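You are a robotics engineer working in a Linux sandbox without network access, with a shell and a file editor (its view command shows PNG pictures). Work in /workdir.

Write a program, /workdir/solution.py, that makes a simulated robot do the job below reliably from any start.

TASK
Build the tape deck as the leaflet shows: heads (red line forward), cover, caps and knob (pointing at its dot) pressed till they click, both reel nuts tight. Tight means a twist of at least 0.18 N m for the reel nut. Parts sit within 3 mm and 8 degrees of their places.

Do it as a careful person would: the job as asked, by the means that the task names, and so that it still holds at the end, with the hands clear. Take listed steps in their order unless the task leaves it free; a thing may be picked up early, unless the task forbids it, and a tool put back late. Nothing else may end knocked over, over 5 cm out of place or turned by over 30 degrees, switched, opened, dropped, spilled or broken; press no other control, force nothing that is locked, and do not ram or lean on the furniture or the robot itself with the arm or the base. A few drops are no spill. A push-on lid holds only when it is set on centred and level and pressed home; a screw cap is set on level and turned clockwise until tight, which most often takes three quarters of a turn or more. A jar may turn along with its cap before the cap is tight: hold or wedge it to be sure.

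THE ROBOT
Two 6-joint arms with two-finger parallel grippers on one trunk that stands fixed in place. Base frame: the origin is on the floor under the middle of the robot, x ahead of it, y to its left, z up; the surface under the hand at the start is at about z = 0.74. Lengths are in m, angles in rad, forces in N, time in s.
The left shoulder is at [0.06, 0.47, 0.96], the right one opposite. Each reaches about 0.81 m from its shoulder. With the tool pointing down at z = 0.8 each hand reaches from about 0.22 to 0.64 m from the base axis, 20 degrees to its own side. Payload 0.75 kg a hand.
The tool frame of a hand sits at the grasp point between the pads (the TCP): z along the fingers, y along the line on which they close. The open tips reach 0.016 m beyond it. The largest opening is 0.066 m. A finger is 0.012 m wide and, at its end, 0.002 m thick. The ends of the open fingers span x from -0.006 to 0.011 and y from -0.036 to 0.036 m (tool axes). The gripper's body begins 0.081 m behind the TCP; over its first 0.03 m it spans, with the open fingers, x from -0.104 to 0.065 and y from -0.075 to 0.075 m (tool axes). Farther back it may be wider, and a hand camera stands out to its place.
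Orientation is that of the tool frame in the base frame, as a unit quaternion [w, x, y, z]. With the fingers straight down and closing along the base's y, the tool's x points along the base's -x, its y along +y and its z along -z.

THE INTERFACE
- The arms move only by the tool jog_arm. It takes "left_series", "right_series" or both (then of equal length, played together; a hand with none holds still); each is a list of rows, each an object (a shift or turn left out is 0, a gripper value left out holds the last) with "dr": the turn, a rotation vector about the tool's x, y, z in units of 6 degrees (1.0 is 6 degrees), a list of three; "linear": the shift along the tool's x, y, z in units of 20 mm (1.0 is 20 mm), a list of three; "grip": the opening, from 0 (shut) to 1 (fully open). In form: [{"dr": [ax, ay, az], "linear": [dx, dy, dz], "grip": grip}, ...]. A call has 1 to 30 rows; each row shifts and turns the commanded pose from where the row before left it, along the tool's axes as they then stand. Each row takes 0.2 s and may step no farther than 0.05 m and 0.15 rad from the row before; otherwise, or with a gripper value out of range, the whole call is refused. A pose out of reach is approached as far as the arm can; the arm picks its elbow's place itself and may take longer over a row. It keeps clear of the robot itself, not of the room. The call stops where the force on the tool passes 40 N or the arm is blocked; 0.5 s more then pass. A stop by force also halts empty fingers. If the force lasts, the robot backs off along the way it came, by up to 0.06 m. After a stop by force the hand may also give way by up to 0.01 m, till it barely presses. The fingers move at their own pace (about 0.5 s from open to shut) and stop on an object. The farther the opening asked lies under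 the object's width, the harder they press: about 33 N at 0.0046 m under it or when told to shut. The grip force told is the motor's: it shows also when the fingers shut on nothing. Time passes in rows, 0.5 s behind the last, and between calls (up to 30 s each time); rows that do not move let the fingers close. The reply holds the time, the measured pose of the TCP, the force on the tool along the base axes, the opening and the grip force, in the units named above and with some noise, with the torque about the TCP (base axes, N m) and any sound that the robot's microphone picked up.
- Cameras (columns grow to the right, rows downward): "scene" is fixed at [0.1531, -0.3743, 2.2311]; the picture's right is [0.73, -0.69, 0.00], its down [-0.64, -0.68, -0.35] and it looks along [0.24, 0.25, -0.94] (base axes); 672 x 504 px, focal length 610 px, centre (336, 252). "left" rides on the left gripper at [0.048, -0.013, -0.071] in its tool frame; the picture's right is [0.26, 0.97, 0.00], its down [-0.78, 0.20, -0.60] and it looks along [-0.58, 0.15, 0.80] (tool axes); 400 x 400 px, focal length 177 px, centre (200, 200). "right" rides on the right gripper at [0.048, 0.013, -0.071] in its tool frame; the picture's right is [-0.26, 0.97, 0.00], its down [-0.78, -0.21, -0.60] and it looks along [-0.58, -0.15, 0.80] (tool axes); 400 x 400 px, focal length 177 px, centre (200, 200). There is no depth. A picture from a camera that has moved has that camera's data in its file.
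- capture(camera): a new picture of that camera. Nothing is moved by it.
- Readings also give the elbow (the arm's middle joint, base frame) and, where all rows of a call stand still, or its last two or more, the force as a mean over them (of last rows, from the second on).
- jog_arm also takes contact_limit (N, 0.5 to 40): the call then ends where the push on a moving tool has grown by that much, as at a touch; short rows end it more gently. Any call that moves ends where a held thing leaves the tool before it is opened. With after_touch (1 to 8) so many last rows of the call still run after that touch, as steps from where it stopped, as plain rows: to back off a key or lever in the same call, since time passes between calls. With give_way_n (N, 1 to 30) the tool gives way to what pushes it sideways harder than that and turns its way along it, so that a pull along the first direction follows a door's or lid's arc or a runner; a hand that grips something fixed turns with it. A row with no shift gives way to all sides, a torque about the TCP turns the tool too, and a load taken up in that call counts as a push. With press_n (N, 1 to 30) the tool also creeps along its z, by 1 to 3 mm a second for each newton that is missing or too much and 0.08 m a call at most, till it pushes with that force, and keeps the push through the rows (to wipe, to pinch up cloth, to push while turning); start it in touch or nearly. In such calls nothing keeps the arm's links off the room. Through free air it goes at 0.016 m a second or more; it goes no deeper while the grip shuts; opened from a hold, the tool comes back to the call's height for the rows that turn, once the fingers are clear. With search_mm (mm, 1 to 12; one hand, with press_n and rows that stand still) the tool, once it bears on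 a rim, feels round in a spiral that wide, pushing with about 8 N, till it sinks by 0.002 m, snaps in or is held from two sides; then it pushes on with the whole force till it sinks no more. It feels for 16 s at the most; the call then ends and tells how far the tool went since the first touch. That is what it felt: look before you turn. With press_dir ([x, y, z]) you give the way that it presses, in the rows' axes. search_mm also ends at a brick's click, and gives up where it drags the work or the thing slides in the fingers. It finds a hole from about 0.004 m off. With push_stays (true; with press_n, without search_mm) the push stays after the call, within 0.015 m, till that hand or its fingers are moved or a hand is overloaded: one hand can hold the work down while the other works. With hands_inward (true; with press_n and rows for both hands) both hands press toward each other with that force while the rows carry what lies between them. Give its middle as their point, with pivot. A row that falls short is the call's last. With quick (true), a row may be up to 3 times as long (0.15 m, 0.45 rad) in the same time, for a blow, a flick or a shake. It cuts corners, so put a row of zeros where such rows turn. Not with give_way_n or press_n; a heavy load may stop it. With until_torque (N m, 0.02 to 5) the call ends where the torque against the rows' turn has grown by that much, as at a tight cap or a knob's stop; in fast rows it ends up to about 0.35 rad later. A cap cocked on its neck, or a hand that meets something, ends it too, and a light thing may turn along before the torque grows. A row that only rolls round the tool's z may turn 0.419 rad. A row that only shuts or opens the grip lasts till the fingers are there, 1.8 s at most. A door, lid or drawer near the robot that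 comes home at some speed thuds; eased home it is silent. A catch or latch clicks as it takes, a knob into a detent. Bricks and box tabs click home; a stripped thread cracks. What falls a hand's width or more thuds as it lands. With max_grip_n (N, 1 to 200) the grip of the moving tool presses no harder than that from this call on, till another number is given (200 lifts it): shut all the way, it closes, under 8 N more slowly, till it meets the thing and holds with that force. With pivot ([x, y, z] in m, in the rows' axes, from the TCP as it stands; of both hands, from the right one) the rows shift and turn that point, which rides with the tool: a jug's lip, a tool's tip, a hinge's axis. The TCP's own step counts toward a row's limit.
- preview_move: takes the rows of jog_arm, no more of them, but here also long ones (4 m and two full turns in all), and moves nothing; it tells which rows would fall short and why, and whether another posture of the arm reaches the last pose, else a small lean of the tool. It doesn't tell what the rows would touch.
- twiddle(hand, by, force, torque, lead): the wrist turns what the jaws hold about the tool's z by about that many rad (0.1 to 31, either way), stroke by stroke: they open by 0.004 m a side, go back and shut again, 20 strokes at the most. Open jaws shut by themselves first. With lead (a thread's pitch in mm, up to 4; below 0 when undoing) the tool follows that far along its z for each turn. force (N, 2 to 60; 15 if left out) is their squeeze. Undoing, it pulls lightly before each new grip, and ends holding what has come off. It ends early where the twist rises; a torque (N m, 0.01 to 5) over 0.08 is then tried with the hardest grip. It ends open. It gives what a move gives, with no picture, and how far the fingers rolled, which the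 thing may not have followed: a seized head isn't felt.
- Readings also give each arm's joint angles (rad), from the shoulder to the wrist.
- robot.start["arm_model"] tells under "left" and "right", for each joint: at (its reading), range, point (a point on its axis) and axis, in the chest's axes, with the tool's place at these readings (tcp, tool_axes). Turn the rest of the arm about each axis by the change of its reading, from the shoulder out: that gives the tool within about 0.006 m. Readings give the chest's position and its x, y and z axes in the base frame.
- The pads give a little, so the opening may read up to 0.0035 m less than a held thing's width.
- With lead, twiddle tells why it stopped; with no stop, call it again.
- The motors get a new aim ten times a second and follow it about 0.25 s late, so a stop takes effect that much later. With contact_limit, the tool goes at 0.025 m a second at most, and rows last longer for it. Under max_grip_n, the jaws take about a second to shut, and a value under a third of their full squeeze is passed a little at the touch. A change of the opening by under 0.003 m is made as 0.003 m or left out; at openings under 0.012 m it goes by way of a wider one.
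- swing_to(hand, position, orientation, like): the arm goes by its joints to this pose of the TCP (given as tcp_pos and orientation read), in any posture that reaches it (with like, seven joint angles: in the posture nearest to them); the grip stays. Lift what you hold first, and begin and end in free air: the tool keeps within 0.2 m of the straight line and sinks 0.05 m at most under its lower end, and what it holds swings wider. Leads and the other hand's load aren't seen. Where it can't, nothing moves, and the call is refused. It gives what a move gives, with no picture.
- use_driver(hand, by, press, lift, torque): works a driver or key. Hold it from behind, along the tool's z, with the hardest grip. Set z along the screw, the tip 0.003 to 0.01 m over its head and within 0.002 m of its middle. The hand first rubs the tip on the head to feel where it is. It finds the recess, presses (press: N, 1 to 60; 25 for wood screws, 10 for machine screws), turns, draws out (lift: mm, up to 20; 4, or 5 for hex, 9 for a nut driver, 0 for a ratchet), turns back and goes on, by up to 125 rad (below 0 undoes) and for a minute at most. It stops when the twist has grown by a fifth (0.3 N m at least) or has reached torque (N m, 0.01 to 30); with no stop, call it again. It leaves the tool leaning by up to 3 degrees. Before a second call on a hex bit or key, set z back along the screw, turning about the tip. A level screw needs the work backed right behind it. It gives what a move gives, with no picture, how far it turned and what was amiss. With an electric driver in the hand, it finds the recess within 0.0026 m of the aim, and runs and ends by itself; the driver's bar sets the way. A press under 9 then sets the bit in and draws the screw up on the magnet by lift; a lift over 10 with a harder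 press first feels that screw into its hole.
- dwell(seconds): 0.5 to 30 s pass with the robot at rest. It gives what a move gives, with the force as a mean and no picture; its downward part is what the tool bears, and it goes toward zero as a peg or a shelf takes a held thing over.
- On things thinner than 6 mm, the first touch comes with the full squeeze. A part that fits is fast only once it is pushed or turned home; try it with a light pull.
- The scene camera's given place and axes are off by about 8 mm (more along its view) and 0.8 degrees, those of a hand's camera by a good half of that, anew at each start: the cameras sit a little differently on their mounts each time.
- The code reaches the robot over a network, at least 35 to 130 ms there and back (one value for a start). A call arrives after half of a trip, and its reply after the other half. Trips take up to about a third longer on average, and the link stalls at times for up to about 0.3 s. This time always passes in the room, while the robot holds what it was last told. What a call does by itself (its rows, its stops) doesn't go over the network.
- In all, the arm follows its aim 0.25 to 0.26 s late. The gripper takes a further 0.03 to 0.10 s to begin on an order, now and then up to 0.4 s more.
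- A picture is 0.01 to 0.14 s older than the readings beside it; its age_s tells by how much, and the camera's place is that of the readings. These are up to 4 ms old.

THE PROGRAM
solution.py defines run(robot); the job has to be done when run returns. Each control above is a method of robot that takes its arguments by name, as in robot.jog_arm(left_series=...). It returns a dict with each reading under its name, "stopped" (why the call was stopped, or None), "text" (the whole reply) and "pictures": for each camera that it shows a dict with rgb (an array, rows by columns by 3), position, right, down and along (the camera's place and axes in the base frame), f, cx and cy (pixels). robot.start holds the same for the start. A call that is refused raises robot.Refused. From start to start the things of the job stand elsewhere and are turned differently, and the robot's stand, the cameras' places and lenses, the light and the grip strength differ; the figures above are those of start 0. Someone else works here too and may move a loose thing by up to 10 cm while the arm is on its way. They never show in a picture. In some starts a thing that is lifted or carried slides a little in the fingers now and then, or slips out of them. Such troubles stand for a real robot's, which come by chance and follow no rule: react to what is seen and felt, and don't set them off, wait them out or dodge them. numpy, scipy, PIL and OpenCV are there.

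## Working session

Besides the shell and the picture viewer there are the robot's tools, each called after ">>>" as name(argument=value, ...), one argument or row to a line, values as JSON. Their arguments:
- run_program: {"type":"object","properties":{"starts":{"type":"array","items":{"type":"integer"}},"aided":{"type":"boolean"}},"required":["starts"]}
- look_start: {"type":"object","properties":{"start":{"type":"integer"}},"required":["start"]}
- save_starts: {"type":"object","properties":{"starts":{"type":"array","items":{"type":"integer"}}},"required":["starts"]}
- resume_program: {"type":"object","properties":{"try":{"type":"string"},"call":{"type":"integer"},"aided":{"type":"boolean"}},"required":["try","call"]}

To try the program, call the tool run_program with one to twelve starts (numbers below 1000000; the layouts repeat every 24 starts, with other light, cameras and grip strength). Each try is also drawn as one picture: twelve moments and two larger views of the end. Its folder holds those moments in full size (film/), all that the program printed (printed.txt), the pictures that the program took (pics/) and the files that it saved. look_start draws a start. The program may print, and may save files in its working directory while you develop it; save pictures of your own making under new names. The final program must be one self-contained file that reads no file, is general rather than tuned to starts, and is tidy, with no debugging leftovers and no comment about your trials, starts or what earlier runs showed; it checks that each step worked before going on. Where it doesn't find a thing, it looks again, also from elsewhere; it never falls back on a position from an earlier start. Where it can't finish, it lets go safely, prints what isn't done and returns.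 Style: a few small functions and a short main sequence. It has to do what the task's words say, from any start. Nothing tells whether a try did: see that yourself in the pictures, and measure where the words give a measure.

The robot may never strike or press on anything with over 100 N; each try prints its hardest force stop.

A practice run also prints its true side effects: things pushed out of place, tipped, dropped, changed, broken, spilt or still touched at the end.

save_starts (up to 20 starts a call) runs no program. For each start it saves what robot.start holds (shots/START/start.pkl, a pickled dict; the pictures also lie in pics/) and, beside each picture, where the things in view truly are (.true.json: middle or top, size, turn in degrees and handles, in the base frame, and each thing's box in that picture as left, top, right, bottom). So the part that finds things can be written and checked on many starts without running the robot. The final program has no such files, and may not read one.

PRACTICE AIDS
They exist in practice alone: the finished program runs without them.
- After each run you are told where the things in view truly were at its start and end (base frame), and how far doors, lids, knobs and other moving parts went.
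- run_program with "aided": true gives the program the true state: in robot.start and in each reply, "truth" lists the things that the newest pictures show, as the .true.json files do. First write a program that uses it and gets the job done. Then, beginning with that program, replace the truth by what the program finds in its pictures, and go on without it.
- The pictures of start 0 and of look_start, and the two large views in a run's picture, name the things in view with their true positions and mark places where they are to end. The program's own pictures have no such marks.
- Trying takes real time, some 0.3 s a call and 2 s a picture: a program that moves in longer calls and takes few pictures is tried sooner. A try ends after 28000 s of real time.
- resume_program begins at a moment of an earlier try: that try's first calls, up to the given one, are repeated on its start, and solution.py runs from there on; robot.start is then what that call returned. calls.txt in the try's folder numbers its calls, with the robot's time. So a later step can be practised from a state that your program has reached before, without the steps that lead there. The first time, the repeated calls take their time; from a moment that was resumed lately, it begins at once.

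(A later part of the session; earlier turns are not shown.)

```bash
cd /workdir && cat src/h_plan.py
```

```text
# ---------------------------------------------------------------- choosing grasps

HOVER = 55 * MM
SPACE = np.array([5, 2.5]) * MM     # room left beside a part by the open fingers: as a rule, and at the least
REGRASP = 2.5
AT_TIP = shift(-TIP_MIDDLE, 0, -TIP)


class Grasps:
    """Tool poses in a part's frame, each with the width that it spans and its cost; at a rim they come from the side."""

    def __init__(self, frames, widths, costs=0., at_rim=False):
        self.frames, self.widths, self.costs, self.at_rim = frames, np.broadcast_to(widths, len(frames)), costs, at_rim


def flank_grasps(kind):
    """Fingers on two flanks, pitched about the line on which they close, and reaching more or less far down."""
    shape = SHAPES[kind]
    sides = {'knob': turn(EZ, np.arange(0, 360, 15) * DEG), 'cover': shift(z=14 * MM) @ YAWS[[9, 27]]}.get(kind, YAWS[:1])
    if kind.endswith('head'):
        sides = np.r_[YAWS[::9], shift(z=-4 * MM) @ turn(EX, [np.pi / 2, -np.pi / 2])]
    side, pitch, depth = grid(range(len(sides)), np.arange(-180, 180, 7.5 if shape.is_round else 10) * DEG, [-.3, .1, .4, .7])
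    frames = sides[side] @ turn(EY, np.pi + pitch) @ shift(z=depth * min(shape.size[2] / 2, .01)) @ AT_TIP
    widths = shape.size[0] if shape.is_round else np.ptp(frames[:, :3, 1] @ shape.hull.T, axis=1)
    return Grasps(frames, widths, .7 - depth + 3 * (abs(frames[:, 2, 1]) > .5) * (1.7 - depth))


def hub_grasps(kind):
    """The fingertips in two of a reel's windows, as deep as the tape lets them, on either side of its hub."""
    depth = 2 * MM if kind == 'full reel' else 5 * MM
    spin, pitch = grid([0, np.pi], np.arange(-50, 51, 5) * DEG)
    corner = shift(x=5 * MM * np.clip(pitch / (25 * DEG), -1, 1))
    frames = shift(1.2 * depth + MM, 0, 6 * MM - depth) @ turn(EZ, spin) @ turn(EY, np.pi + pitch) @ corner @ AT_TIP
    over_spokes = -pitch * np.cos(spin)
    return Grasps(frames, 42 * MM, 6 * ramp(over_spokes, 20 * DEG, 45 * DEG))


def rim_grasps():
    """A reel's rim between the fingers, best at a spoke; they slope down towards the hub to keep the hand off the table."""
    spin, slope, side = grid(np.arange(-60, 60, 5) * DEG, np.radians([25, 29, 33, 38]), [np.pi / 2, -np.pi / 2])
    width = 12 * MM * (1 + np.sin(slope)) / np.cos(slope)
    frames = (turn(EZ, np.pi + spin) @ shift(-63.5 * MM, 0, -6 * MM) @ turn(EY, np.pi / 2 + slope)
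              @ shift(-width / 2, 0, 12 * MM) @ turn(EZ, side) @ AT_TIP)
    return Grasps(frames, width, 3 * slope + ramp(abs(spin), 5 * DEG, 20 * DEG), True)


def rim_holds():
    """How the reel lies between the fingers once it is lifted, its far side drooping a little."""
    frames = shift(-42 * MM, 0, 2 * MM) @ turn(EY, 93 * DEG) @ turn(EZ, [np.pi / 2, -np.pi / 2]) @ AT_TIP
    return Grasps(frames, 12 * MM, at_rim=True)


def fingertip_pushes():
    """The shut fingers with their lowest corner just over a point."""
    pitch, roll = grid(np.arange(-45, 46, 7.5) * DEG, np.radians([-30, -15, 0, 15, 30]))
    frames = shift(z=3 * MM) @ turn(EX, roll) @ turn(EY, np.pi + pitch) @ shift(x=4 * MM * np.sign(pitch)) @ AT_TIP
    return Grasps(frames, 0., 3 * abs(roll))


def spun(pose):
    """The turn about a round part's axis that brings its y level."""
    return turn(EZ, np.arctan2(pose[2, 1], pose[2, 0]))


def alike(kind, pose):
    """All poses in which the part looks and works the same."""
    if not SHAPES[kind].is_round or kind == 'knob':
        return pose[None]
    if kind in REELS:
        return pose @ YAWS[::12]
    poses = pose @ spun(pose) @ YAWS
    return poses if kind in ONE_WAY_UP or pose[2, 2] > .9 else np.r_[poses, poses @ turn(EX, np.pi)]


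class Reaches:
    """How the arm can get at a part in each of some poses with each of some grasps."""

    def __init__(self, arm, poses, grasps, room, slantwise=False, load=None):
        """The hand comes and goes from above or, if it may, slantwise along its fingers; load is the part's hull."""
        self.arm, self.grasps, self.poses, self.room = arm, grasps, poses, room
        size = len(poses), len(grasps.frames)
        self.cost, self.q = np.full(size, np.inf), np.zeros(size + (6,), np.float32)
        self.way, self.space = np.zeros(size + (3,), np.float32), np.zeros(size)
        steep = (poses[:, 2, :3] @ grasps.frames[:, :3, 2].T < -.42) & (abs(poses[:, 2, :3] @ grasps.frames[:, :3, 1].T) < .55)
        wrists = grasps.frames[:, :3, 3] - HAND * grasps.frames[:, :3, 2]
        near = np.array([norm(place(pose, wrists) - arm.cal[:3], axis=1) < norm(ELBOW) + FOREARM + .01 for pose in poses])
        options = np.argwhere(near & (steep | grasps.at_rim))
        for batch in np.array_split(options, len(options) // 1000 + 1):
            for slanted_way in [True] if grasps.at_rim else [False, True][:1 + slantwise]:
                self.consider(*batch.T, slanted_way, load)

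    def posture(self, tools, ways):
        """The better wrist posture for each tool pose and the way to it, with its cost."""
        q = self.arm.solve(tools)
        cost = strain(q)
        for way in [ways, EZ][:1 + self.grasps.at_rim]:
            over = self.arm.solve(frame(p=HOVER * way) @ tools)
            cost = np.maximum(cost, strain(over)) + np.where(abs(q - over).max(-1) < .7, 0, np.inf)
        return q[np.arange(len(q)), cost.argmin(1)], cost.min(1)

    def leeway(self, tools, ways, width, loads):
        """The space that the fingers have beside the part on their way; zero where something is in that way."""
        room, i, space = self.room, np.arange(len(tools)), np.zeros(len(tools))
        for height in (0, .01, .02, .035, HOVER):
            lift = frame(p=height * ways[i])
            free = room.fingers(lift @ tools[i], OPEN if height == HOVER else width + 2 * SPACE[1])
            if height in (0, HOVER):
                free = np.minimum(free, room.clearance(lift @ tools[i], width))
            if loads is not None and height:
                free = np.minimum(free, room.above(place(lift, loads[i]), 0).min(-1))
            i = i[free > MM]
        roomy = np.min([room.fingers(frame(p=h * ways[i]) @ tools[i], width + 2 * SPACE[0], 2) for h in (0, .015)], 0) > MM
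        space[i] = np.where(roomy, *SPACE)
        return space

    def consider(self, p, g, slantwise, load):
        tools = self.poses[p] @ self.grasps.frames[g]
        ways = -tools[:, :3, 2] if slantwise else np.broadcast_to(EZ, (len(p), 3))
        q, cost = self.posture(tools, ways)
        if not self.grasps.at_rim:
            gaze = angle_between(-tools[:, 2, :3], self.arm.mount()[:3, 2])
            cost += 2.4 * (1 + tools[:, 2, 2]) + 4 * abs(tools[:, 2, 1]) + .3 * gaze ** 2 + slantwise
        space = np.zeros(len(p))
        for width in np.unique(self.grasps.widths.round(4)):
            i = np.nonzero((cost < self.cost[p, g]) & (abs(self.grasps.widths[g] - width) < 1e-4))[0]
            space[i] = self.leeway(tools[i], ways[i], width, None if load is None else place(self.poses[p[i]], load))
        cost += np.select([space == SPACE[0], space > 0], [0, 1.2], np.inf)
        cost[space > 0] += ramp(self.room.body(tools[space > 0], 6), .012, 0)
        i = cost < self.cost[p, g]
        self.cost[p[i], g[i]], self.q[p[i], g[i]], self.way[p[i], g[i]], self.space[p[i], g[i]] = cost[i], q[i], ways[i], space[i]

    def best(self, extra=0.):
        """The cheapest move, given what else each pose or grasp costs."""
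        total = self.cost + extra
        return Move(self, np.unravel_index(total.argmin(), total.shape), total.min())


class Move:
    """One way for an arm to get at a part; the empty hand comes and goes along way."""

    def __init__(self, reaches, index, cost):
        self.arm, self.cost, self.pose, self.q = reaches.arm, cost, reaches.poses[index[0]].copy(), np.float64(reaches.q[index])
        self.grasp, self.width = reaches.grasps.frames[index[1]], reaches.grasps.widths[index[1]]
        self.way, self.opening = reaches.way[index], self.width + 2 * reaches.space[index]
        self.at_rim = reaches.grasps.at_rim

    def tool(self, offset=np.zeros(3)):
        return frame(p=offset) @ self.pose @ self.grasp


def cheapest(moves):
    return min(moves, key=lambda move: move.cost)


def free_places(part, room, arms, yaws):
    """Spots to put a part down, near it or within both arms' reach, and at which yaws it has room; nuts and reels stay off the deck."""
    half = part.shape.size[:2] / 2 + 5 * MM
    x, y = grid(np.arange(room.edge, .2, .01), np.arange(-.6, .61, .01))
    spots = np.c_[x, y, np.where(over_deck(np.c_[x, y]) & (part.kind not in REELS + ('reel nut',)), 0, TABLE)]
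    footprints = place(yaws, box_points(*np.c_[-half, half] / MM, (0, 0), 10))
    level = np.array([(abs(room.above(spots[:, None] + F, 2)) < MM).all(1) & (x + F[:, 0].min() > room.edge + .012)
                      for F in footprints]).T
    crowding = sum(ramp(room.above(spots[:, None] + circle(half[0] + r, 20), 2), 0, -r - .005).mean(1) for r in (.005, .02, .04))
    left, right = (np.maximum(norm(spots[:, :2] - arm.cal[:2], axis=1), .5) for arm in arms)
    distances = [norm(spots[:, :2] - part.middle[:2], axis=1), np.maximum(left, right) + over_deck(spots),
                 np.maximum(left, right + .06), np.maximum(left + .06, right), np.maximum(left, right) + ~over_deck(spots)]
    chosen = np.unique([np.where(level.any(1), d + .25 * crowding - .03 * level.mean(1), np.inf).argmin() for d in distances])
    return spots[chosen], level[chosen]


def stop_ways(part):
    """The ways in which a part may be put down between two grasps, upright first."""
    ways = rests(part.kind)
    if part.kind.endswith('head'):
        return [ways[1], *ways[3:]]
    if part.pose[2, 2] > .9 or part.kind in REELS:
        return ways[:1]
    spin = inv(spun(part.pose)) if part.kind == 'knob' else np.eye(4)
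    return ways[:1] + [lying(part.shape, turn(EY, angle) @ spin) for angle in (np.pi / 2, -np.pi / 2)]


class Plan:
    """The cheapest ways to bring a part to its goal, putting it down between grasps where one grasp won't do."""

    def __init__(self, arms, part, step, room, whim=0., finish=True):
        """With whim, chance has a say among grasps that are nearly as good as the best."""
        self.arms, self.part, self.room, self.whim, self.stops = arms, part, room, whim, None
        self.grasps = hub_grasps(part.kind) if part.kind in REELS else flank_grasps(part.kind)
        self.goals = [shift(z=h) @ step.poses for h in step.releases]
        if part.kind == 'full reel' and part.on_stand() and finish:
            self.grasps, self.goals = rim_holds(), [shift(z=h * MM) @ step.poses for h in (11.5, 12.5, 13.5)]
        self.onward = {arm: self.to_goal(arm, self.grasps, self.goals[::2])[0] for arm in arms}

    def to_goal(self, arm, grasps, goals):
        """What it costs each grasp to end at the goal or just above it, and the best move of all."""
        options = [(Reaches(arm, poses, grasps, self.room), 250 * (poses[0, 2, 3] - goals[0][0, 2, 3])) for poses in goals]
        return np.min([r.cost.min(0) + extra for r, extra in options], 0), cheapest(r.best(extra) for r, extra in options)

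    def add_stops(self):
        """Works out, for places to put the part down, what it costs to go on from them."""
        ways, yaws = stop_ways(self.part), YAWS[::2]
        spots, level = free_places(self.part, self.room, self.arms, yaws)
        self.stops = np.concatenate([frame(p=spot) @ yaws @ way for spot in spots for way in ways])
        self.cramped = np.where(np.repeat(level, len(ways), 0), 0, np.inf).reshape(-1, 1)
        costs = {arm: Reaches(arm, self.stops, self.grasps, self.room).cost + self.cramped for arm in self.arms}
        for _ in range(3):
            self.after = REGRASP + np.min([(costs[a] + self.grasps.costs + self.onward[a]).min(1) for a in self.arms], 0)
            if len(self.goals[0]) > 1:
                upright = self.after.reshape(-1, len(yaws))[::len(ways)]
                upright[:] = upright.min(1, keepdims=True)
            for arm in self.arms:
                self.onward[arm] = np.minimum(self.onward[arm], (costs[arm] + self.after[:, None]).min(0))

    def first_move(self):
        part, grasps = self.part, rim_grasps() if self.grasps.at_rim else self.grasps
        loose = part.shape.hull if part.middle[2] < TRAY + 2 * MM else None
        reaches = [Reaches(arm, alike(part.kind, part.pose), grasps, self.room, loose is not None, loose) for arm in self.arms]
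        chance = self.whim * RANDOM.random(reaches[0].cost.shape) ** .1
        while True:
            move = cheapest(r.best(grasps.costs + chance + np.resize(self.onward[r.arm], len(grasps.frames))) for r in reaches)
            if self.stops is not None or grasps.at_rim or move.cost < 2 + REGRASP:
                break
            self.add_stops()
        return move

    def to_stop(self, arm, held):
        if self.stops is None:
            self.add_stops()
        after = np.minimum(self.after, 30)[:, None] + self.cramped
        return cheapest(Reaches(arm, shift(z=h) @ self.stops, held, self.room).best(after + 250 * h) for h in (0, 1.5 * MM, 3 * MM))

    def next_move(self, move, finish=True):
        """Where to take the part that is held as in that move, and whether that is its goal."""
        held = Grasps(move.grasp[None], move.width, at_rim=move.at_rim)
        final = best = self.to_goal(move.arm, held, self.goals)[1]
        if not held.at_rim and (final.cost > 2 + REGRASP or self.stops is not None or not finish):
            best = cheapest([self.to_stop(move.arm, held)] + [final] * finish)
        if np.isinf(best.cost):
            raise Trouble(f'no place for the {self.part.kind}')
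        return best, best is final


def touch_moves(arms, part, room, whim, offsets):
    """The cheapest ways to set the shut fingertips on a part's top, at each of some offsets from its middle."""
    pushes, moves = fingertip_pushes(), []
    for arm, spot in product(arms, np.r_[part.middle[:2], part.top()] + offsets):
        reaches = Reaches(arm, frame(p=spot) @ YAWS, pushes, room, len(offsets) > 1)
        cost = reaches.cost + pushes.costs
        order = np.argsort(cost + whim * RANDOM.random(cost.shape), axis=None)[:min(40, np.isfinite(cost).sum())]
        moves += [Move(reaches, index, cost[index]) for index in zip(*np.unravel_index(order, cost.shape))]
    if not moves:
        raise Unreachable('there is no way to get at it')
    return moves


def best_drag(plan):
    """A touch on a part, best behind its middle lest it tip, and a free shift from there that makes it easiest to grasp."""
    part, room, offsets = plan.part, plan.room, circle(1, 24)[:, None] * np.arange(1, 16)[:, None] * .01
    moves = touch_moves(plan.arms, part, room, 5, np.r_[[[0, 0, 0]], circle(.22 * part.shape.size[0], 8)])
    middles, costs = part.middle + offsets, []
    open_ground = ((room.above(offsets[:, :, None] + place(part.pose, .7 * part.shape.hull), 0) > 0).all(-1)
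                   & (room.above(middles + .03 * unit(offsets), 0) < .03) & (middles[..., 0] > room.edge + .04))
    for move in moves:
        tools, ahead = frame(p=offsets) @ move.tool(), unit(offsets) @ (move.pose[:3, 3] - part.middle)
        free = (open_ground & (ahead < MM) & (room.fingers(tools, 0) > 2 * MM) & (room.body(tools) > 7 * MM)
                & (abs(move.arm.solve(tools) - move.q).max(-1) < .8).any(-1))
        cost = move.cost + 6 * ramp(room.body(tools, 6), .025, .005) + 3 * ramp(ahead, -4 * MM, 0)
        costs.append(np.maximum.accumulate(np.where(free, cost, np.inf), 1)[:, 2::3])
    possible = np.isfinite(costs).any(0)
    ends, costs = offsets[:, 2::3][possible], np.array(costs)[:, possible]
    if not len(ends):
        raise Unreachable('it is hemmed in')
    poses = np.concatenate(frame(p=ends)[:, None] @ alike(part.kind, part.pose)[::3])
    ease = sum(np.exp(-(Reaches(arm, poses, plan.grasps, room).cost + plan.onward[arm]) / 2) for arm in plan.arms)
    ease = ease.reshape(len(ends), -1).sum(1)
    if ease.any():
        worth = np.log(ease + 1e-30) - 15 * norm(ends, axis=1) - .5 * costs.min(0)
    else:
        worth = .5 * norm(ends, axis=1) - norm(part.middle + ends - moves[0].arm.cal[:3], axis=1)
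    return moves[costs[:, worth.argmax()].argmin()], ends[worth.argmax()]


def turning_move(arms, poses, room):
    """The cheapest grasp on the knob that can follow it through all these poses."""
    grasps, moves = flank_grasps('knob'), []
    for reaches in (Reaches(arm, poses, grasps, room) for arm in arms):
        smooth = abs(np.diff(reaches.q, axis=0)).max((0, 2)) < .3
        first = (np.arange(len(poses)) == 0)[:, None]
        moves.append(reaches.best(np.where(first & smooth, reaches.cost.max(0) + grasps.costs, np.inf)))
    if np.isinf(cheapest(moves).cost):
        raise Trouble('no way to turn the knob')
    return cheapest(moves)


def pulling_move(arm, spindle, room):
    """The cheapest grasp low on a spindle, best with one finger before it and one behind it."""
    grasps, poses = flank_grasps('spindle'), frame(p=np.r_[spindle, 15] * MM) @ YAWS
    move = Reaches(arm, poses, grasps, room).best(3 * grasps.costs + 5 * abs(poses[:, :1, 0]))
    if np.isinf(move.cost):
        raise Trouble('no way to slide the deck')
    return move


def screw_stroke(arms, pose, room):
    """The longest clockwise sweep round a nut, as the move that begins it and the joint angles along it."""
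    grasps, options = flank_grasps('reel nut'), []
    poses = pose @ YAWS[::-1]
    for arm in arms:
        reaches = Reaches(arm, poses, grasps, room)
        for first, g in np.argwhere(np.isfinite(reaches.cost)):
            turns = (first + np.arange(13)) % len(poses)
            q, cost = reaches.q[turns, g], reaches.cost[turns, g]
            steps = np.argmin(np.r_[np.isfinite(cost[1:]) & (abs(np.diff(q, axis=0)).max(1) < .45), False])
            if steps:
                options.append((cost[:steps + 1].mean() + grasps.costs[g] + 20 / steps, reaches, (first, g), steps))
    if not options:
        raise Trouble('no way to turn the nut')
    cost, reaches, index, steps = min(options, key=lambda option: option[0])
    return Move(reaches, index, cost), steps * 10 * DEG
```

```bash
cd /workdir && cat src/g_scene.py
```

```text
# ---------------------------------------------------------------- the things on the table

COUNTS = {'spacer': 3, 'cap': 3, 'guide roller': 2, 'reel table': 2, 'reel nut': 2}
TRAYS, REELS = ('left tray', 'right tray'), ('full reel', 'empty reel')
FIXTURES, LARGE = TRAYS + ('leaflet', 'stand', 'spindle'), REELS + ('cover', 'reel table')
SMALL = tuple(kind for kind in SHAPES if kind not in FIXTURES + LARGE)
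PEGS = {'left tray': [(-29, 72), (-29, 27), (-29, -17)], 'right tray': [(30, 80), (30, 28), (30, -26)]}
TRAY, STAND = TABLE + 12 * MM, TABLE + 36 * MM
YAWS = turn(EZ, np.arange(36) * 10 * DEG)
LIKELY, SURE = .45, .5      # agreement of a part with pictures from afar and from close by
UNSEEN = [block((-300, 300), (-700, 700), 0)] + [block((200 + 25 * i, 600), (-330, 330), -25 + 45 * i) for i in range(6)]


def over_deck(points, margin=0.):
    return (abs(points[..., :2]) < PLATE + margin).all(-1)


class Part:
    def __init__(self, kind, pose, score=1.):
        self.kind, self.shape, self.pose, self.score = kind, SHAPES[kind], pose, score
        self.checked = self.fitted = False

    @property
    def middle(self):
        return self.pose[:3, 3]

    def top(self):
        return place(self.pose, self.shape.hull)[:, 2].max()

    def merit(self):
        """Of two parts seen in one place, the one that explains more."""
        return (self.score - .2) * self.shape.scale ** .5

    def outlines(self):
        """Point sets that stand for the part in a Room."""
        if self.kind == 'leaflet':
            return [place(self.pose, box_points((x, x + 50), (-220, 220), (0, 10), 1000)) for x in range(-160, 140, 50)]
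        if self.kind in TRAYS:
            return [place(self.pose, P) for P in [self.shape.hull] + [disc(*peg, 3, 12) for peg in PEGS[self.kind]]]
        if self.on_stand():
            return self.stand().outlines()
        return [place(self.pose, P) for P in np.split(self.shape.hull, [8] if self.kind.endswith('head') else [])]

    def on_stand(self):
        return self.kind in REELS and STAND < self.middle[2] < STAND + .012

    def stand(self):
        return Part('stand', shift(*self.middle[:2], (TABLE + STAND) / 2))

    def covers(self, points, margin=0.):
        """Whether points lie within the part's outline."""
        local = abs(place(inv(self.pose), points))
        if self.shape.is_round:
            local[..., 0], local[..., 1] = norm(local[..., :2], axis=-1), 0
        return (local < self.shape.size / 2 + margin).all(-1)

    def overlaps(self, other):
        return ((self.kind in FIXTURES) == (other.kind in FIXTURES)
                and (self.covers(other.middle, 3 * MM) or other.covers(self.middle, 3 * MM)))


def missing(parts, kinds=LARGE + SMALL):
    return [kind for kind in kinds if sum(p.kind == kind for p in parts) < COUNTS.get(kind, 1)]


def room_of(parts, more=(), edge=TABLE_EDGE):
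    roofs = [(p.middle.tolist(), 64 * MM, 6.5 * MM) for p in parts if p.on_stand()]
    return Room(DECK + [points for p in parts for points in p.outlines()] + list(more), roofs, edge)


def lying(shape, R):
    """The shape turned by R, with its lowest point at height zero."""
    return shift(z=-place(R, shape.hull)[:, 2].min()) @ R


def rests(kind):
    """The ways in which a kind of thing lies on a level surface."""
    shape, upright, flipped, side = SHAPES[kind], np.eye(4), turn(EX, np.pi), turn(EX, np.pi / 2)
    if kind == 'leaflet':
        return [lying(shape, turn(EY, -60 * DEG))]
    if kind in FIXTURES + REELS + ('cover',):
        return [lying(shape, upright)]
    if kind.endswith('head'):
        return [shift(z=10 * MM)] + [lying(shape, R) for R in (upright, flipped, *(side @ YAWS[::9]))]
    if kind == 'knob':
        return [lying(shape, R) for R in (upright, flipped, *(side @ YAWS[::9]))]
    return [lying(shape, R) for R in ((upright, flipped, side) if kind in ONE_WAY_UP else (upright, side))]


def leanings(kind):
    """Ways in which a small round part may lean on something."""
    tilts = (20, 35, 55) if kind in SMALL and SHAPES[kind].is_round else ()
    return [lying(SHAPES[kind], turn(EX, tilt * DEG)) for tilt in tilts]


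def all_ways(kind):
    return rests(kind) + leanings(kind)


def floors(kind, spot, parts):
    """Heights of what a thing at that spot may lie on."""
    if kind in FIXTURES:
        return [TABLE]
    lowest = [0.] if over_deck(spot, .005) else [STAND, TABLE] if kind in REELS else [TABLE]
    return lowest + [p.top() for p in parts if p.kind in TRAYS + LARGE and p.covers(np.r_[spot[:2], p.middle[2]], .015)]


def possible(spot, parts):
    """Whether a thing can lie there: not off the table, within the deck or under the leaflet."""
    leaflets = [(spot - p.middle, p.pose[:3, 1]) for p in parts if p.kind == 'leaflet']
    return not (spot[0] < TABLE_EDGE + .005 or (spot[2] < 0 and over_deck(spot, [0, .01]))
                or any(abs(offset @ along) < .235 and abs(offset @ np.cross(along, EZ)) < .09 for offset, along in leaflets))


def resting_starts(kind, spot, parts, ways):
    """For each of some ways to lie at a spot, poses to start a search from; only a tray has holes for plugs."""
    yaws = YAWS[np.arange(-2, 3)] if kind in FIXTURES else YAWS
    return [shift(*spot[:2], z) @ yaws @ way for z in floors(kind, spot, parts) for way in ways
            if abs(z - TRAY) < MM or place(way, SHAPES[kind].hull)[:, 2].min() > -MM]


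def sight(picture, points, parts):
    """How well a picture shows the points: from nearby, from above, and not behind fingers, deck, reels or leaflet."""
    ray = picture.camera[:3, 3] - points

    def at_height(z):
        return points + ray * (z - points[..., 2:]) / ray[..., 2:]
    hidden = over_deck(at_height(0), .004) & (points[..., 2] < 0)
    for reel in (p for p in parts if p.on_stand()):
        hidden |= reel.covers(at_height(reel.middle[2])) & (points[..., 2] < STAND)
    for leaflet in (p for p in parts if p.kind == 'leaflet'):
        (_, aside, ahead), way = np.moveaxis(place(inv(leaflet.pose), points), -1, 0), ray @ leaflet.pose[:3, :3]
        hidden |= (ahead < .03) & (abs(aside + (.03 - ahead) * way[..., 1] / np.maximum(way[..., 2], .01)) < .25)
    steep = np.maximum(ray[..., 2], 0) / norm(ray, axis=-1)
    return sample(picture.free, picture.project(points)) * ~hidden * steep ** 4 / (ray * ray).sum(-1)


def best_views(pictures, point, parts, count=4):
    worth = np.array([sight(p, point[None], parts)[0] for p in pictures])
    return [pictures[i] for i in np.argsort(-worth)[:count] if worth[i] > .08 * worth.max()]


class Overview:
    """Pictures laid together over the table, to tell where a paint shows."""
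    CELL = 3 * MM

    def __init__(self, pictures, parts, deck_too):
        self.pictures, self.parts, self.looks = pictures, parts, {}
        x, y = np.meshgrid(np.arange(-.27, .4, self.CELL), np.arange(-.7, .76, self.CELL), indexing='ij')
        self.points = np.stack([x, y, 0 * x], -1)
        deck = over_deck(self.points, .004)
        self.points[..., 2] = np.where(deck, 0, TABLE)
        self.grounds = [~deck & (x > TABLE_EDGE + .005)] + [deck] * deck_too

    def evidence(self, paint, height):
        if height not in self.looks:
            points = self.points + height * EZ
            self.looks[height] = [(np.float32(p.project(points)), np.float32(sight(p, points, self.parts))) for p in self.pictures]
        shown = sum(sample(layer(p, paint, 2), uv) * worth for p, (uv, worth) in zip(self.pictures, self.looks[height]))
        return shown / (1000 * sum(worth for _, worth in self.looks[height]) + 500)

    def patches(self, paint, size, heights, count):
        """The spots where a patch of that paint and size stands out most from the table or from the deck."""
        size, maps = size / self.CELL, [self.evidence(paint, h) for h in heights]
        for ground in self.grounds:
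            contrasts = [abs(m - np.median(m[ground])) * ground for m in maps]
            blobs = np.max([cv2.GaussianBlur(c, (0, 0), .3 * size) - cv2.GaussianBlur(c, (0, 0), .6 * size) for c in contrasts], 0)
            peaks = np.argwhere((blobs == cv2.dilate(blobs, np.ones((int(size * .6) * 2 + 1,) * 2))) & (blobs > .04))
            yield from (self.points[i] + heights[0] * EZ for i in sorted(map(tuple, peaks), key=lambda i: -blobs[i])[:count])

    def candidates(self, kind):
        shape = SHAPES[kind]
        if kind not in SMALL:
            return self.patches(shape.paint, shape.scale, (.048, .015) if kind in REELS else (.024,), 5)
        spots = []
        for paint in {'black': ('black', 'steel', 'brass'), 'steel': ('steel', 'black')}.get(shape.paint, [shape.paint]):
            for new in self.patches(paint, .02, (.012, .024), 14 if paint == shape.paint else 10):
                if all(norm(new - old) > .01 for old in spots):
                    spots.append(new)
        return spots

    def sightings(self, kind, ways):
        """Likely places of a kind of thing that lies in one of these ways, as parts, the best first."""
        for picture in self.pictures:
            picture.forget_paints()
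        spots = [s for s in self.candidates(kind) if not any(p.covers(s) for p in self.parts if p.kind not in FIXTURES)]
        found, distinct = [guess(kind, best_views(self.pictures, s, self.parts), s, self.parts, ways) for s in spots], []
        for part in sorted(filter(None, found), key=lambda part: -part.score):
            if possible(part.middle, self.parts) and not any(part.overlaps(p) for p in self.parts + distinct):
                distinct.append(part)
        return distinct


def guess(kind, pictures, spot, parts, ways):
    """A part of that kind near the spot, if the pictures allow for one."""
    if pictures:
        starts, doubt = np.concatenate(resting_starts(kind, spot, parts, ways)), .002 + .1 * SHAPES[kind].scale
        pose, score = search(SHAPES[kind], pictures[:2], starts, [doubt, doubt, 0, 0, 0, .1], max(400, 4 * len(starts)), 4)
        if score > .5 * LIKELY:
            starts[:, :2, 3] = pose[:2, 3]
            return Part(kind, *search(SHAPES[kind], pictures, starts, [doubt / 2, doubt / 2, 0, 0, 0, .1], 900))


def find_leaflet(pictures):
    views = best_views(pictures, np.array([.3, 0, 0]), [])
    starts = shift(.37, 0, TABLE) @ rests('leaflet')[0]
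    return Part('leaflet', *search(SHAPES['leaflet'], views, starts[None], [.04, .07, 0, 0, 0, .25], 3000, 14))


def take_stock(pictures, parts):
    """Adds to the parts the things that the pictures show, the plainest kinds first."""
    for kinds, ways in ((TRAYS, rests), (LARGE, rests), (('reel nut', 'cap'), rests), (SMALL, rests), (SMALL, all_ways)):
        overview = Overview(pictures, parts, False)
        found = [new for kind in missing(parts, kinds) for new in overview.sightings(kind, ways(kind))]
        for new in sorted(found, key=Part.merit, reverse=True):
            if new.score > LIKELY and missing(parts, [new.kind]) and not any(new.overlaps(p) for p in parts):
                parts.append(new)


def tilt(pose, other):
    """Angle between the ways up of two poses, as seen from the part."""
    return angle_between(pose[2, :3], other[2, :3])


def locate(kind, pictures, spot, parts):
    """A part near a spot: lying in one of its ways, or leaning if that fits clearly better."""
    def fits(ways, parts):
        found = [search(shape, pictures, starts, [4 * MM, 4 * MM, 0, 0, 0, .1], 700, 7) for starts in resting_starts(kind, spot, parts, ways)]
        return [pose for pose, _ in sorted(found, key=lambda f: -f[1])]
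    shape = SHAPES[kind]
    poses = fits(rests(kind), parts)
    level = max((Part(kind, *search(shape, pictures, pose[None], [MM, MM, 0, 0, 0, .05], 300)) for pose in poses[:3]), key=Part.merit)
    starts = np.array(poses[:4])
    starts[:, :3, 3] = level.middle
    leaning = max((Part(kind, *search(shape, pictures, np.array(s), [2 * MM, 2 * MM, 2 * MM, a, a, a], 1800, 12))
                   for s, a in ((starts, .4), (fits(leanings(kind), [])[:2], .1)) if len(s)), key=Part.merit)
    ground = room_of(parts).above(leaning.middle + circle(shape.size.max() / 2 + 2 * MM), 0)
    gain = .06 if np.ptp(ground) > 2 * MM else .2
    part = leaning if leaning.score > level.score + gain and tilt(leaning.pose, level.pose) > 9 * DEG else level
    part.pose = orient(kind, part.pose, pictures)
    return part


def identify(kind, pictures, spot, parts):
    """The part at a spot: of the expected kind, unless another kind explains the pictures clearly better."""
    part = locate(kind, pictures, spot, parts)
    others = missing([p for p in parts if p.fitted], SMALL) if kind in SMALL else []
    ways = rests if part.score > .9 else all_ways
    rivals = [guess(other, pictures, spot, parts, ways(other)) for other in others if other != kind]
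    say('identify', kind, '%.2f' % part.score, [(r.kind, round(float(r.score), 2)) for r in rivals if r and r.overlaps(part)])
    rivals = [r for r in rivals if r and r.overlaps(part) and r.score > SURE and r.merit() > 1.15 * part.merit()]
    return locate(max(rivals, key=Part.merit).kind, pictures, spot, parts) if rivals else part
```

```bash
cd /workdir && for v in v11 v12 v13; do echo "== $v"; sed -n '/^def insert/,/^PECKS/p' src_$v/j_job.py; done; ls runs | tail -8; ls runs/045* | head -30
```

```text
== v11
def insert(part, move, step):
    """Feels the part into its place, pushes it home and lets go."""
    arm, release = move.arm, move.pose[2, 3] - step.goal[2, 3]
    move.pose[2, 3] = step.goal[2, 3]
    for reach in (4, 7, 10):
        line_up(part, move, step.slide + 5 * MM)
        arm.press(10 if step.clicks else 4, search_mm=reach)
        say('searched', arm.clicked, (arm.tool() @ inv(move.grasp) - move.pose)[:3, 3] * 1e3, arm.reply['stopped'] and 'sank')
        if not arm.clicked and height_over(move) < step.slide - 3 * MM:
            if step.clicks:
                arm.bear_down(28)
            elif height_over(move) > release + 2 * MM:
                arm.press(4, 12)
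            say('pressed', arm.clicked, (arm.tool() @ inv(move.grasp) - move.pose)[:3, 3] * 1e3, arm.reply[arm.name + '_force'])
        if arm.clicked or height_over(move) < max(step.slide - 4 * MM, 4.5 * MM):
            return leave(part, move, step)
        arm.rise(.02)
        gauge(part, move, trust=True)
    raise Trouble('it does not go in')


PECKS = np.r_[[[0, 0, 0]], circle(1.5, 5), circle(3, 8)] * MM
== v12
def insert(part, move, step):
    """Feels the part into its place, pushes it home and lets go."""
    arm, release = move.arm, move.pose[2, 3] - step.goal[2, 3]
    move.pose[2, 3] = step.goal[2, 3]
    for reach in (4, 7, 10):
        line_up(part, move, step.slide + 5 * MM)
        arm.press(10 if step.clicks else 4, search_mm=reach)
        say('searched', arm.clicked, (arm.tool() @ inv(move.grasp) - move.pose)[:3, 3] * 1e3, arm.reply['stopped'] and 'sank')
        if not arm.clicked and height_over(move) < step.slide - 3 * MM:
            if step.clicks:
                arm.bear_down(28)
            elif height_over(move) > release + 2 * MM:
                arm.press(4, 12)
            say('pressed', arm.clicked, (arm.tool() @ inv(move.grasp) - move.pose)[:3, 3] * 1e3, arm.reply[arm.name + '_force'])
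        if arm.clicked or height_over(move) < max(step.slide - 4 * MM, 4.5 * MM):
            return leave(part, move, step)
        arm.rise(.02)
        gauge(part, move, trust=True)
    raise Trouble('it does not go in')


PECKS = np.r_[[[0, 0, 0]], circle(1.5, 5), circle(3, 8)] * MM
== v13
def insert(part, move, step):
    """Feels the part into its place, pushes it home and lets go."""
    arm, release = move.arm, move.pose[2, 3] - step.goal[2, 3]
    move.pose[2, 3] = step.goal[2, 3]
    for reach in (4, 7, 10):
        line_up(part, move, step.slide + 5 * MM)
        arm.press(10 if step.clicks else 4, search_mm=reach)
        say('searched', arm.clicked, (arm.tool() @ inv(move.grasp) - move.pose)[:3, 3] * 1e3, arm.reply['stopped'] and 'sank')
        if not arm.clicked and height_over(move) < step.slide - 3 * MM:
            if step.clicks:
                arm.bear_down(28)
            elif height_over(move) > release + 2 * MM:
                arm.press(4, 12)
            say('pressed', arm.clicked, (arm.tool() @ inv(move.grasp) - move.pose)[:3, 3] * 1e3, arm.reply[arm.name + '_force'])
        if arm.clicked or height_over(move) < max(step.slide - 4 * MM, 4.5 * MM):
            return leave(part, move, step)
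        arm.rise(.02)
        gauge(part, move, trust=True)
    raise Trouble('it does not go in')


PECKS = np.r_[[[0, 0, 0]], circle(1.5, 5), circle(3, 8)] * MM
045_start160
045_start161
045_start162
045_start163
045_start164
045_start165
045_start166
045_start167
runs/045_start156:
calls.txt
film
film.png
pics
printed.txt
solution.py

runs/045_start157:
calls.txt
film
film.png
pics
printed.txt
solution.py

runs/045_start158:
calls.txt
film
film.png
pics
printed.txt
solution.py

runs/045_start159:
calls.txt
film
film.png
pics
printed.txt
```

```bash
cd /workdir && cat src/c_arm.py; cat build.sh; cat dev/cfg.py; cat dev/exp8.py; cat dev/hooks.py | head -80
```

```text
# ---------------------------------------------------------------- an arm with its camera

PLAY = np.array([4, 9, 4, 2.5, 2.5, 2]) * MM        # how far each joint trails its aim by friction, rad
SLACK = np.array([15, 32, 15, 12, 12, 10]) * MM     # a step back that surely reverses each joint
SAG = np.array([0, 8.5, 0, 0, 0, 0]) * MM
STIFFNESS = np.array([150, 270, 350, 80, 100, 50])  # N m per rad
TRAVEL_COST = np.array([1, 1, 1, .5, .5, .35])


def rows_between(A, B):
    """Rows of jog_arm that lead from pose A to pose B."""
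    x = untwist(inv(A) @ B)
    n = int(max(norm(x[:3]) / .047, norm(x[3:]) / .145)) + 1
    return [{'linear': (twist(-x * i / n)[:3, :3] @ x[:3] / n / .02).tolist(), 'dr': (x[3:] / n / (6 * DEG)).tolist()}
            for i in range(n)]


class Arm:
    """Moves one arm. Its calibration holds base pose (6), joint offsets (6) and camera mounting (6)."""

    def __init__(self, robot, name, heard):
        """Both arms note in heard what snaps in or pops out."""
        self.robot, self.name, self.side = robot, name, 1 if name == 'right' else -1
        self.signs = np.array([self.side, 1, 1, self.side, 1, self.side])
        self.shoulder = np.array([.06, -.47 * self.side, .96])
        self.lag, self.opening, self.load, self.heard = np.zeros(6), OPEN, None, heard
        self.read(robot.start)
        picture = robot.start['pictures'][name]
        axes = Rotation.from_matrix(np.array([picture[k] for k in ('right', 'down', 'along')]).T).as_matrix()
        self.nominal_mount = inv(forward(self.q)) @ frame(axes, picture['position'] - self.shoulder)
        self.guess_deck(np.array([.49, -.11, .812]))

    def guess_deck(self, middle):
        """Starts the calibration afresh, with the deck about there in the robot's frame."""
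        self.cal = np.r_[self.shoulder - middle, np.zeros(15)]
        self.doubt = np.diag(np.r_[.05, .05, .01, .003, .003, .05, 1e-4, [.05] * 5, [.005] * 3, [.008] * 3] ** 2)

    def read(self, reply):
        """Takes in a reply; the finely read places of tool and elbow sharpen the coarse joint angles."""
        self.reply, get = reply, lambda key: np.array(reply[f'{self.name}_{key}'])
        tool = frame(Rotation.from_quat(np.roll(get('orientation'), -1)).as_matrix(), get('tcp_pos') - self.shoulder)
        coarse = np.delete(get('joint angles'), 2) * self.signs

        def misfit(q):
            elbow, M = links(q)
            return np.r_[untwist(inv(tool) @ M) * [8, 8, 8, .7, .7, .7], q - coarse,
                         8 * (elbow[:3, 3] + self.shoulder - get('elbow'))]
        error, J = slopes(misfit, coarse)
        self.q = coarse - np.linalg.lstsq(J, error, rcond=None)[0]
        self.width, self.force = float(get('gripper_width')), get('force')
        return reply

    def tool(self, q=None, cal=None):
        """True tool pose at the joint readings q."""
        q, cal = self.q if q is None else q, self.cal if cal is None else cal
        return twist(cal[:6]) @ forward(q + cal[6:12])

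    def mount(self, cal=None):
        return self.nominal_mount @ twist((self.cal if cal is None else cal)[12:])

    def outlines(self):
        """Point sets that stand for this arm and its load in a Room."""
        elbow, wrist = place(twist(self.cal[:6]) @ links(self.q)[0], [0, 0, 0]), place(self.tool(), -HAND * EZ)
        forearm = np.concatenate([joint + circle(.06) + .05 * EZ for joint in (elbow, wrist)])
        return [forearm, place(self.tool(), HULL), place(self.tool(), self.load)]

    def solve(self, tools):
        """Joint readings, shape (..., 2, 6), that put the tool there; NaN beyond reach or limits."""
        q = inverse(inv(twist(self.cal[:6])) @ tools) - self.cal[6:12]
        q[~((q > LOW) & (q < HIGH)).all(-1)] = np.nan
        near = np.isfinite(q[..., 0]) & (tools[..., None, 0, 3] < self.cal[0] + .36)
        q[near] = np.where(clear_of_self(forward(q[near]))[:, None], q[near], np.nan)
        return q

    def nearest(self, tool, q=None):
        """The joint readings for a tool pose that lie next to q."""
        q = self.q if q is None else q
        options = inverse(inv(twist(self.cal[:6])) @ tool) - self.cal[6:12]
        options = q + (options - q + np.pi) % (2 * np.pi) - np.pi
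        best = options[np.argmin(np.nan_to_num(abs(options - q).sum(1), nan=99))]
        if not ((best > LOW - .07) & (best < HIGH + .05)).all():
            raise Trouble('a pose is out of reach')
        return best

    def jog(self, rows, **options):
        """Plays rows; it is trouble if the held part is lost, or if the hand meets something while it is not meant to press."""
        for i in range(0, len(rows), 30):
            reply = self.read(self.robot.jog_arm(**{self.name + '_series': rows[i:i + 30]}, **options))
            stopped = reply['stopped'] or ''
            self.heard += re.findall(r'\b(snap|pop)\b', reply['text'])
            if stopped or 'press_n' in options:
                self.lag = SAG
            if self.load is not None and (self.width < .4 * self.opening or 'left the tool' in stopped):
                self.load = None
                raise Trouble('it has slipped out of the fingers')
            if ('passed its limit' in stopped or 'blocked' in stopped) and not {'press_n', 'contact_limit'} & set(options):
                raise Trouble(f'the {self.name} hand has met something')
            if stopped:
                break
        return self.reply

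    @property
    def clicked(self):
        return self.heard[-1:] == ['snap']

    def follow(self, path, **options):
        """Leads the joints through a path, aiming ahead of it by their friction."""
        rows, last, aim = [], self.q, forward(self.q + self.lag - SAG)
        for q in path:
            self.lag = np.clip(self.lag + 12 * np.sign(q - last) * np.maximum(abs(q - last) - 1e-3, 0), -PLAY, PLAY)
            last, before, aim = q, aim, forward(q + self.lag - SAG)
            rows += rows_between(before, aim)
        return self.jog(rows + [{}], **options)

    def line(self, goal, step=.02, **options):
        """Moves the tool straight to a pose."""
        start, path = self.tool(), [self.q]
        x = untwist(inv(start) @ goal)
        n = int(max(norm(x[:3]) / step, norm(x[3:]) / .12)) + 1
        for i in range(1, n + 1):
            path.append(self.nearest(start @ twist(x * i / n), path[-1]))
        return self.follow(path[1:], **options)

    def rise(self, height, **options):
        return self.line(shift(z=height) @ self.tool(), **options)

    def settle(self, goal, tolerance=.9 * MM, point=(0, 0, TIP)):
        """Brings a point of the tool to where the goal pose has it, every joint's play taken up for going down."""
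        target = self.nearest(goal)
        sinking = self.nearest(shift(z=-2 * MM) @ goal) - target
        way = np.where(sinking > 0, 1, -1)
        for attempt in range(11):
            miss = place(goal, point) - place(self.tool(), point)
            if attempt and norm(miss * [1, 1, .5]) < tolerance * max(1, attempt / 3.5):
                return True
            share = 1 if attempt == 0 or norm(miss) > 3 * MM else .6
            before = self.q + self.lag - SAG
            self.lag = way * PLAY
            aim = self.q + share * (target - self.q) + self.lag - SAG
            poses = forward(np.array([before] + [aim - way * SLACK * k for k in (1, 1, .3, 0)]))
            self.jog([row for A, B in zip(poses, poses[1:]) for row in rows_between(A, B)] + [{}])
        return False

    def press(self, force, rows=2, way=-EZ, **options):
        """Pushes with a force, then takes the push off again."""
        if not self.jog([{}] * rows, press_n=force, press_dir=(way @ self.tool()[:3, :3]).tolist(), **options)['stopped']:
            self.ease_off(way)

    def ease_off(self, way=-EZ):
        """A stop at the slightest touch draws the arm's aim back to where the tool is."""
        self.jog([{'linear': (.4 * way @ self.tool()[:3, :3]).tolist()}], contact_limit=.5)

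    def bear_down(self, force):
        """Pushes hard on what the hand touches; the aim leans so that the soft joints add no push to the side."""
        J = slopes(lambda q: self.tool(q)[:3, 3], self.q)[1]
        way = unit(-J / STIFFNESS @ J[2])
        self.press(min(-force * way[2], 30), 14, way)

    def pull(self, goal, force):
        """Aims so that the tool, held back at the goal, pulls with about that force; tells what it feels and how far it trails."""
        aim = self.nearest(goal) + force @ slopes(lambda q: self.tool(q)[:3, 3], self.q)[1] / STIFFNESS
        self.jog(rows_between(forward(self.q + self.lag - SAG), forward(aim - SAG)) + [{}])
        self.lag = aim - self.q
        return self.force, norm((self.tool(aim) - self.tool())[:3, 3])

    def route(self, goal, room):
        """A joint path to the goal, arched as much as it takes to clear the room."""
        t = np.linspace(0, 1, 60)[:, None]
        plain = [-size * np.eye(6)[joint] for size in (0, .06, .12, .2, .3, .45, .6) for joint in (1, 2)]
        wild = np.linspace(.1, 1, 400)[:, None] * RANDOM.normal([0, -.5, -.3, 0, 0, 0], [.3, .4, .6, .5, .7, .5], (400, 6))
        for arch in [*plain, *wild]:
            path = self.q + t * (goal - self.q) + arch * np.minimum(1, 5 * np.minimum(t, 1 - t))
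            path[:, 2] = np.maximum(path[:, 2], min(self.q[2], goal[2], .5))
            free = room.clearance(self.tool(path), self.opening, self.load)
            wanted = np.minimum(.03, np.minimum(free[0] + t[:, 0] * .15, free[-1] + (1 - t[:, 0]) * .15) - .004)
            within = (path > np.minimum(LOW, self.q) - .08) & (path < np.maximum(HIGH, self.q) + .06)
            if (free > wanted).all() and within.all() and clear_of_self(forward(path[10:-10])).all():
                break
        else:
            raise Trouble('no free way')
        tools = forward(path)
        size = np.max([norm(np.diff(tools[:, :3, 3], axis=0), axis=1) / .04, abs(np.diff(path, axis=0)).max(1) / .2,
                       norm(np.diff(tools[:, :3, :3], axis=0), axis=(1, 2)) / .19], 0)
        gone = np.r_[0, np.cumsum(size + 1e-9)]
        marks = np.linspace(0, gone[-1], int(gone[-1]) + 2)[1:]
        return np.stack([np.interp(marks, gone, joint) for joint in path.T], 1)

    def travel(self, goal, room):
        for _ in range(4):
            self.follow(self.route(goal, room))
            if abs(self.q - goal).max() < .08:
                return
        raise Trouble(f'the {self.name} arm does not get where it should')

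    def park(self, room):
        goal = np.r_[-.25 * self.side, -.75, 1.9, self.q[3:]]
        if abs(self.q - goal).max() > .1:
            self.travel(goal, room)

    def grip(self, width, **options):
        self.opening, self.load = min(width, OPEN), None
        if abs(self.width - self.opening) > MM:
            self.jog([{'grip': self.opening / OPEN}], **options)

    def aim_camera(self, target, distance, room, direction=-EZ, heading=None):
        """Joint readings that show the target above the fingertips, seen as nearly along direction as may be."""
        azimuth, slant, roll, extra = grid(np.arange(16) * np.pi / 8, np.arange(0, 61, 10) * DEG, np.arange(18) * np.pi / 9, [0, .04, .1])
        rays = turn(EZ, azimuth) @ turn(EY, np.pi - slant) @ turn(EZ, roll)
        tools = frame(p=target) @ rays @ shift(z=-distance - extra) @ turn(EX, -.25) @ inv(self.mount())
        q = self.solve(tools)
        beam = np.stack(grid([-.012, 0, .012], [-.012, 0, .012], np.arange(-.15, -.03, .008)), -1)
        beams = place(frame(p=target) @ rays[::54], beam).reshape(-1, 9, len(beam) // 9, 3)
        hidden = ((room.above(beams, 0) < 0) | (beams[..., ::2] < self.cal[:3:2] + PLATFORM + .01).all(-1)).any(2).mean(1)
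        cost = 6 * angle_between(rays[:, :3, 2], direction) + 30 * extra + 8 * np.repeat(hidden, 54)
        cost = cost[:, None] + .5 * abs(q - self.q) @ TRAVEL_COST + .7 * strain(q)
        if heading is not None:
            cost += 3 * angle_between(-rays[:, :3, 1], np.array([np.cos(heading), np.sin(heading), 0]))[:, None]
        order = np.argsort(cost.ravel())[:np.isfinite(cost).sum()]
        for batch in np.array_split(order, 12):
            free = batch[room.clearance(tools[batch // 2], self.opening) > .025]
            if len(free):
                return q.reshape(-1, 6)[free[0]]
        raise Trouble('no view of that place')

    def snap(self):
        return Picture(self, self.robot.capture(camera=self.name)['pictures'][self.name])

#!/bin/sh
# build.sh [dev files...] : solution.py from src/, with optional dev files appended
cd /workdir; cat src/*.py "$@" > solution.py; python3 -m py_compile solution.py && wc -l solution.py
RESUME, INSPECT, ONLY, CACHE, LIMIT, GO_ON = None, False, None, False, 1100, True
def inspect_all(bench):
    say('missing', missing(bench.parts))
    for kind in missing(bench.parts):
        bench.seek(kind)
    for p in sorted([p for p in bench.parts if p.kind not in FIXTURES and not p.checked], key=lambda p: p.middle[1]):
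        if p in bench.parts:
            try:
                q = bench.inspect(p)
                if not q or q.kind != p.kind: say('LOST', p.kind); bench.seek(p.kind, p.middle)
            except Trouble as e: say('TROUBLE', e)
    say('missing', missing(bench.parts))
    save(bench, 'inspected.pkl')
def run(robot):
    try:
        first = 0
        if RESUME:
            folder = glob.glob('/workdir/runs/' + RESUME[0])[0]
            fake = Proxy(robot); fake.start = pickle.load(open('/workdir/shots/%d/start.pkl' % (int(folder.split('start')[-1]) % 24), 'rb'))
            bench = Bench(fake); D = pickle.load(open(folder + '/after%d.pkl' % RESUME[1], 'rb')); load(bench, D, True); _state['n'] = RESUME[2] if len(RESUME) > 2 else D['n']; first = RESUME[1] + 1
            for a in bench.arms: a.read(robot.start); a.opening = min(OPEN, a.width); a.load = None
            _state['clock'] = robot.start['clock']
        else:
            bench = begin(robot)
            if INSPECT: _state['limit'] = 1500; inspect_all(bench)
        only = ONLY.get(_state.get('start')) if isinstance(ONLY, dict) else ONLY
        for i, step in list(enumerate(STEPS))[first:]:
            if only and i not in only: continue
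            say('=====', i, step.kind); _state['limit'] = _state['clock'] + (LIMIT + 400 if i > 17 else LIMIT)
            try:
                do_step(bench, step)
            except (Failure, TimeoutError) as e:
                say('FAILED', e); _print('FAILED', i, e); _state['limit'] = _state['clock'] + 60
                for arm in bench.arms: let_go(arm, bench.room())
                if not GO_ON: break
            save(bench, 'after%d.pkl' % i)
        _state['limit'] = _state['clock'] + 60
        for arm in bench.arms: arm.park(bench.room())
        say('END')
    except Exception as e:
        say(traceback.format_exc()); _print('CRASH', repr(e))


# ==== development hooks
import pickle, time, sys, glob, os, traceback
np.set_printoptions(precision=2, suppress=True, linewidth=220)
_log = open('dev.txt', 'w'); _calls = open('jog.txt', 'w'); _meta = open('meta.pkl', 'wb'); _state = dict(n=0, clock=0, truth=None)
def say(*a): print('%4d %5.0f' % (_state['n'], _state['clock']), *a, file=_log, flush=True)
def note(**k): pickle.dump(dict(k, n=_state['n']), _meta); _meta.flush()
class Proxy:
    def __init__(self, robot): self.robot, self.start, self.Refused = robot, robot.start, robot.Refused
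    def __getattr__(self, name):
        def call(**k):
            if _state['clock'] > _state.get('limit', 1e9): raise TimeoutError('dev time limit')
            r = getattr(self.robot, name)(**k); _state['n'] += 1; _state['clock'] = r.get('clock', _state['clock']); _state['truth'] = r.get('truth'); return r
        return call
_snap = Arm.snap
def _snap2(self):
    p = _snap(self); p.n = _state['n']
    note(pic=True, arm=self.name, q=p.q, width=p.width, f=p.focal, cal=self.cal, mount=self.nominal_mount, white=getattr(self, 'white', None), by=sys._getframe(1).f_code.co_name + '<' + sys._getframe(2).f_code.co_name, truth=_state['truth'])
    return p
Arm.snap = _snap2
_jog = Arm.jog
def _jog2(self, rows, **o):
    try: r = _jog(self, rows, **o)
    except Trouble: _logjog(self, self.reply, rows, o); raise
    _logjog(self, r, rows, o); return r
def _logjog(self, r, rows, o):
    o = {k: v for k, v in o.items() if k not in ('press_dir', 'pivot')}
    print(_state['n'], r['clock'], self.name[0], sys._getframe(2).f_code.co_name, len(rows), o or '', r['stopped'] or '', 'q', np.round(self.q * 1e3).astype(int), 'tip', place(self.tool(), [TIP_MIDDLE, 0, TIP]) * 1e3, 'w %.1f' % (self.width * 1e3), 'F', r[self.name + '_force'], 'T', r[self.name + '_ft_torque'], 'G', r[self.name + '_grip_force'],
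          '|', ' / '.join(l for l in r['text'].split('\n') if not l.startswith(('left_', 'right_', 'chest', 'clock'))), file=_calls, flush=True)
Arm.jog = _jog2
def _signature(rgb): return cv2.resize(np.float32(rgb), (32, 24), interpolation=cv2.INTER_AREA)
def save(job, name):
    pickle.dump(dict(sig=_state.get('sig'), n=_state['n'], arms=[{k: v for k, v in a.__dict__.items() if k in ('cal', 'doubt', 'nominal_mount', 'white', 'lag', 'opening', 'load', 'q', 'width')} for a in job.arms],
                     parts=[{k: v for k, v in p.__dict__.items() if k != 'shape'} for p in job.parts]), open(name, 'wb'))
def load(job, D, moving=False):
    for a, d in zip(job.arms, D['arms']): a.__dict__.update({k: v for k, v in d.items() if moving or k in ('cal', 'doubt', 'nominal_mount', 'white')})
    job.parts = []
    for d in D['parts']: p = Part(d['kind'], d['pose'], d['score']); p.__dict__.update(d); job.parts.append(p)
def begin(robot):
    """A job after its survey, from an earlier run of this start if there is one."""
    sig = _signature(robot.start['pictures']['scene']['rgb']); job = Bench(Proxy(robot))
    for f in sorted(glob.glob('/workdir/runs/*/inspected.pkl'))[::-1] * CACHE + sorted(glob.glob('/workdir/runs/*/stock.pkl'))[::-1] * CACHE:
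        g = os.path.dirname(f) + '/pics/000_scene.png'
        if os.path.exists(g) and abs(_signature(cv2.imread(g)[..., ::-1]) - sig).mean() < .7:
            D = pickle.load(open(f, 'rb'))
            load(job, D); say('loaded', f); _state['start'] = int(f.split('start')[-1].split('/')[0])
            for a in job.arms: a.park(job.room())
            return job
    job.survey(); save(job, 'stock.pkl'); return job
_print = print
def print(*a, **k):
    if 'file' in k: _print(*a, **k)
    else: say('PRINT', *a)
```

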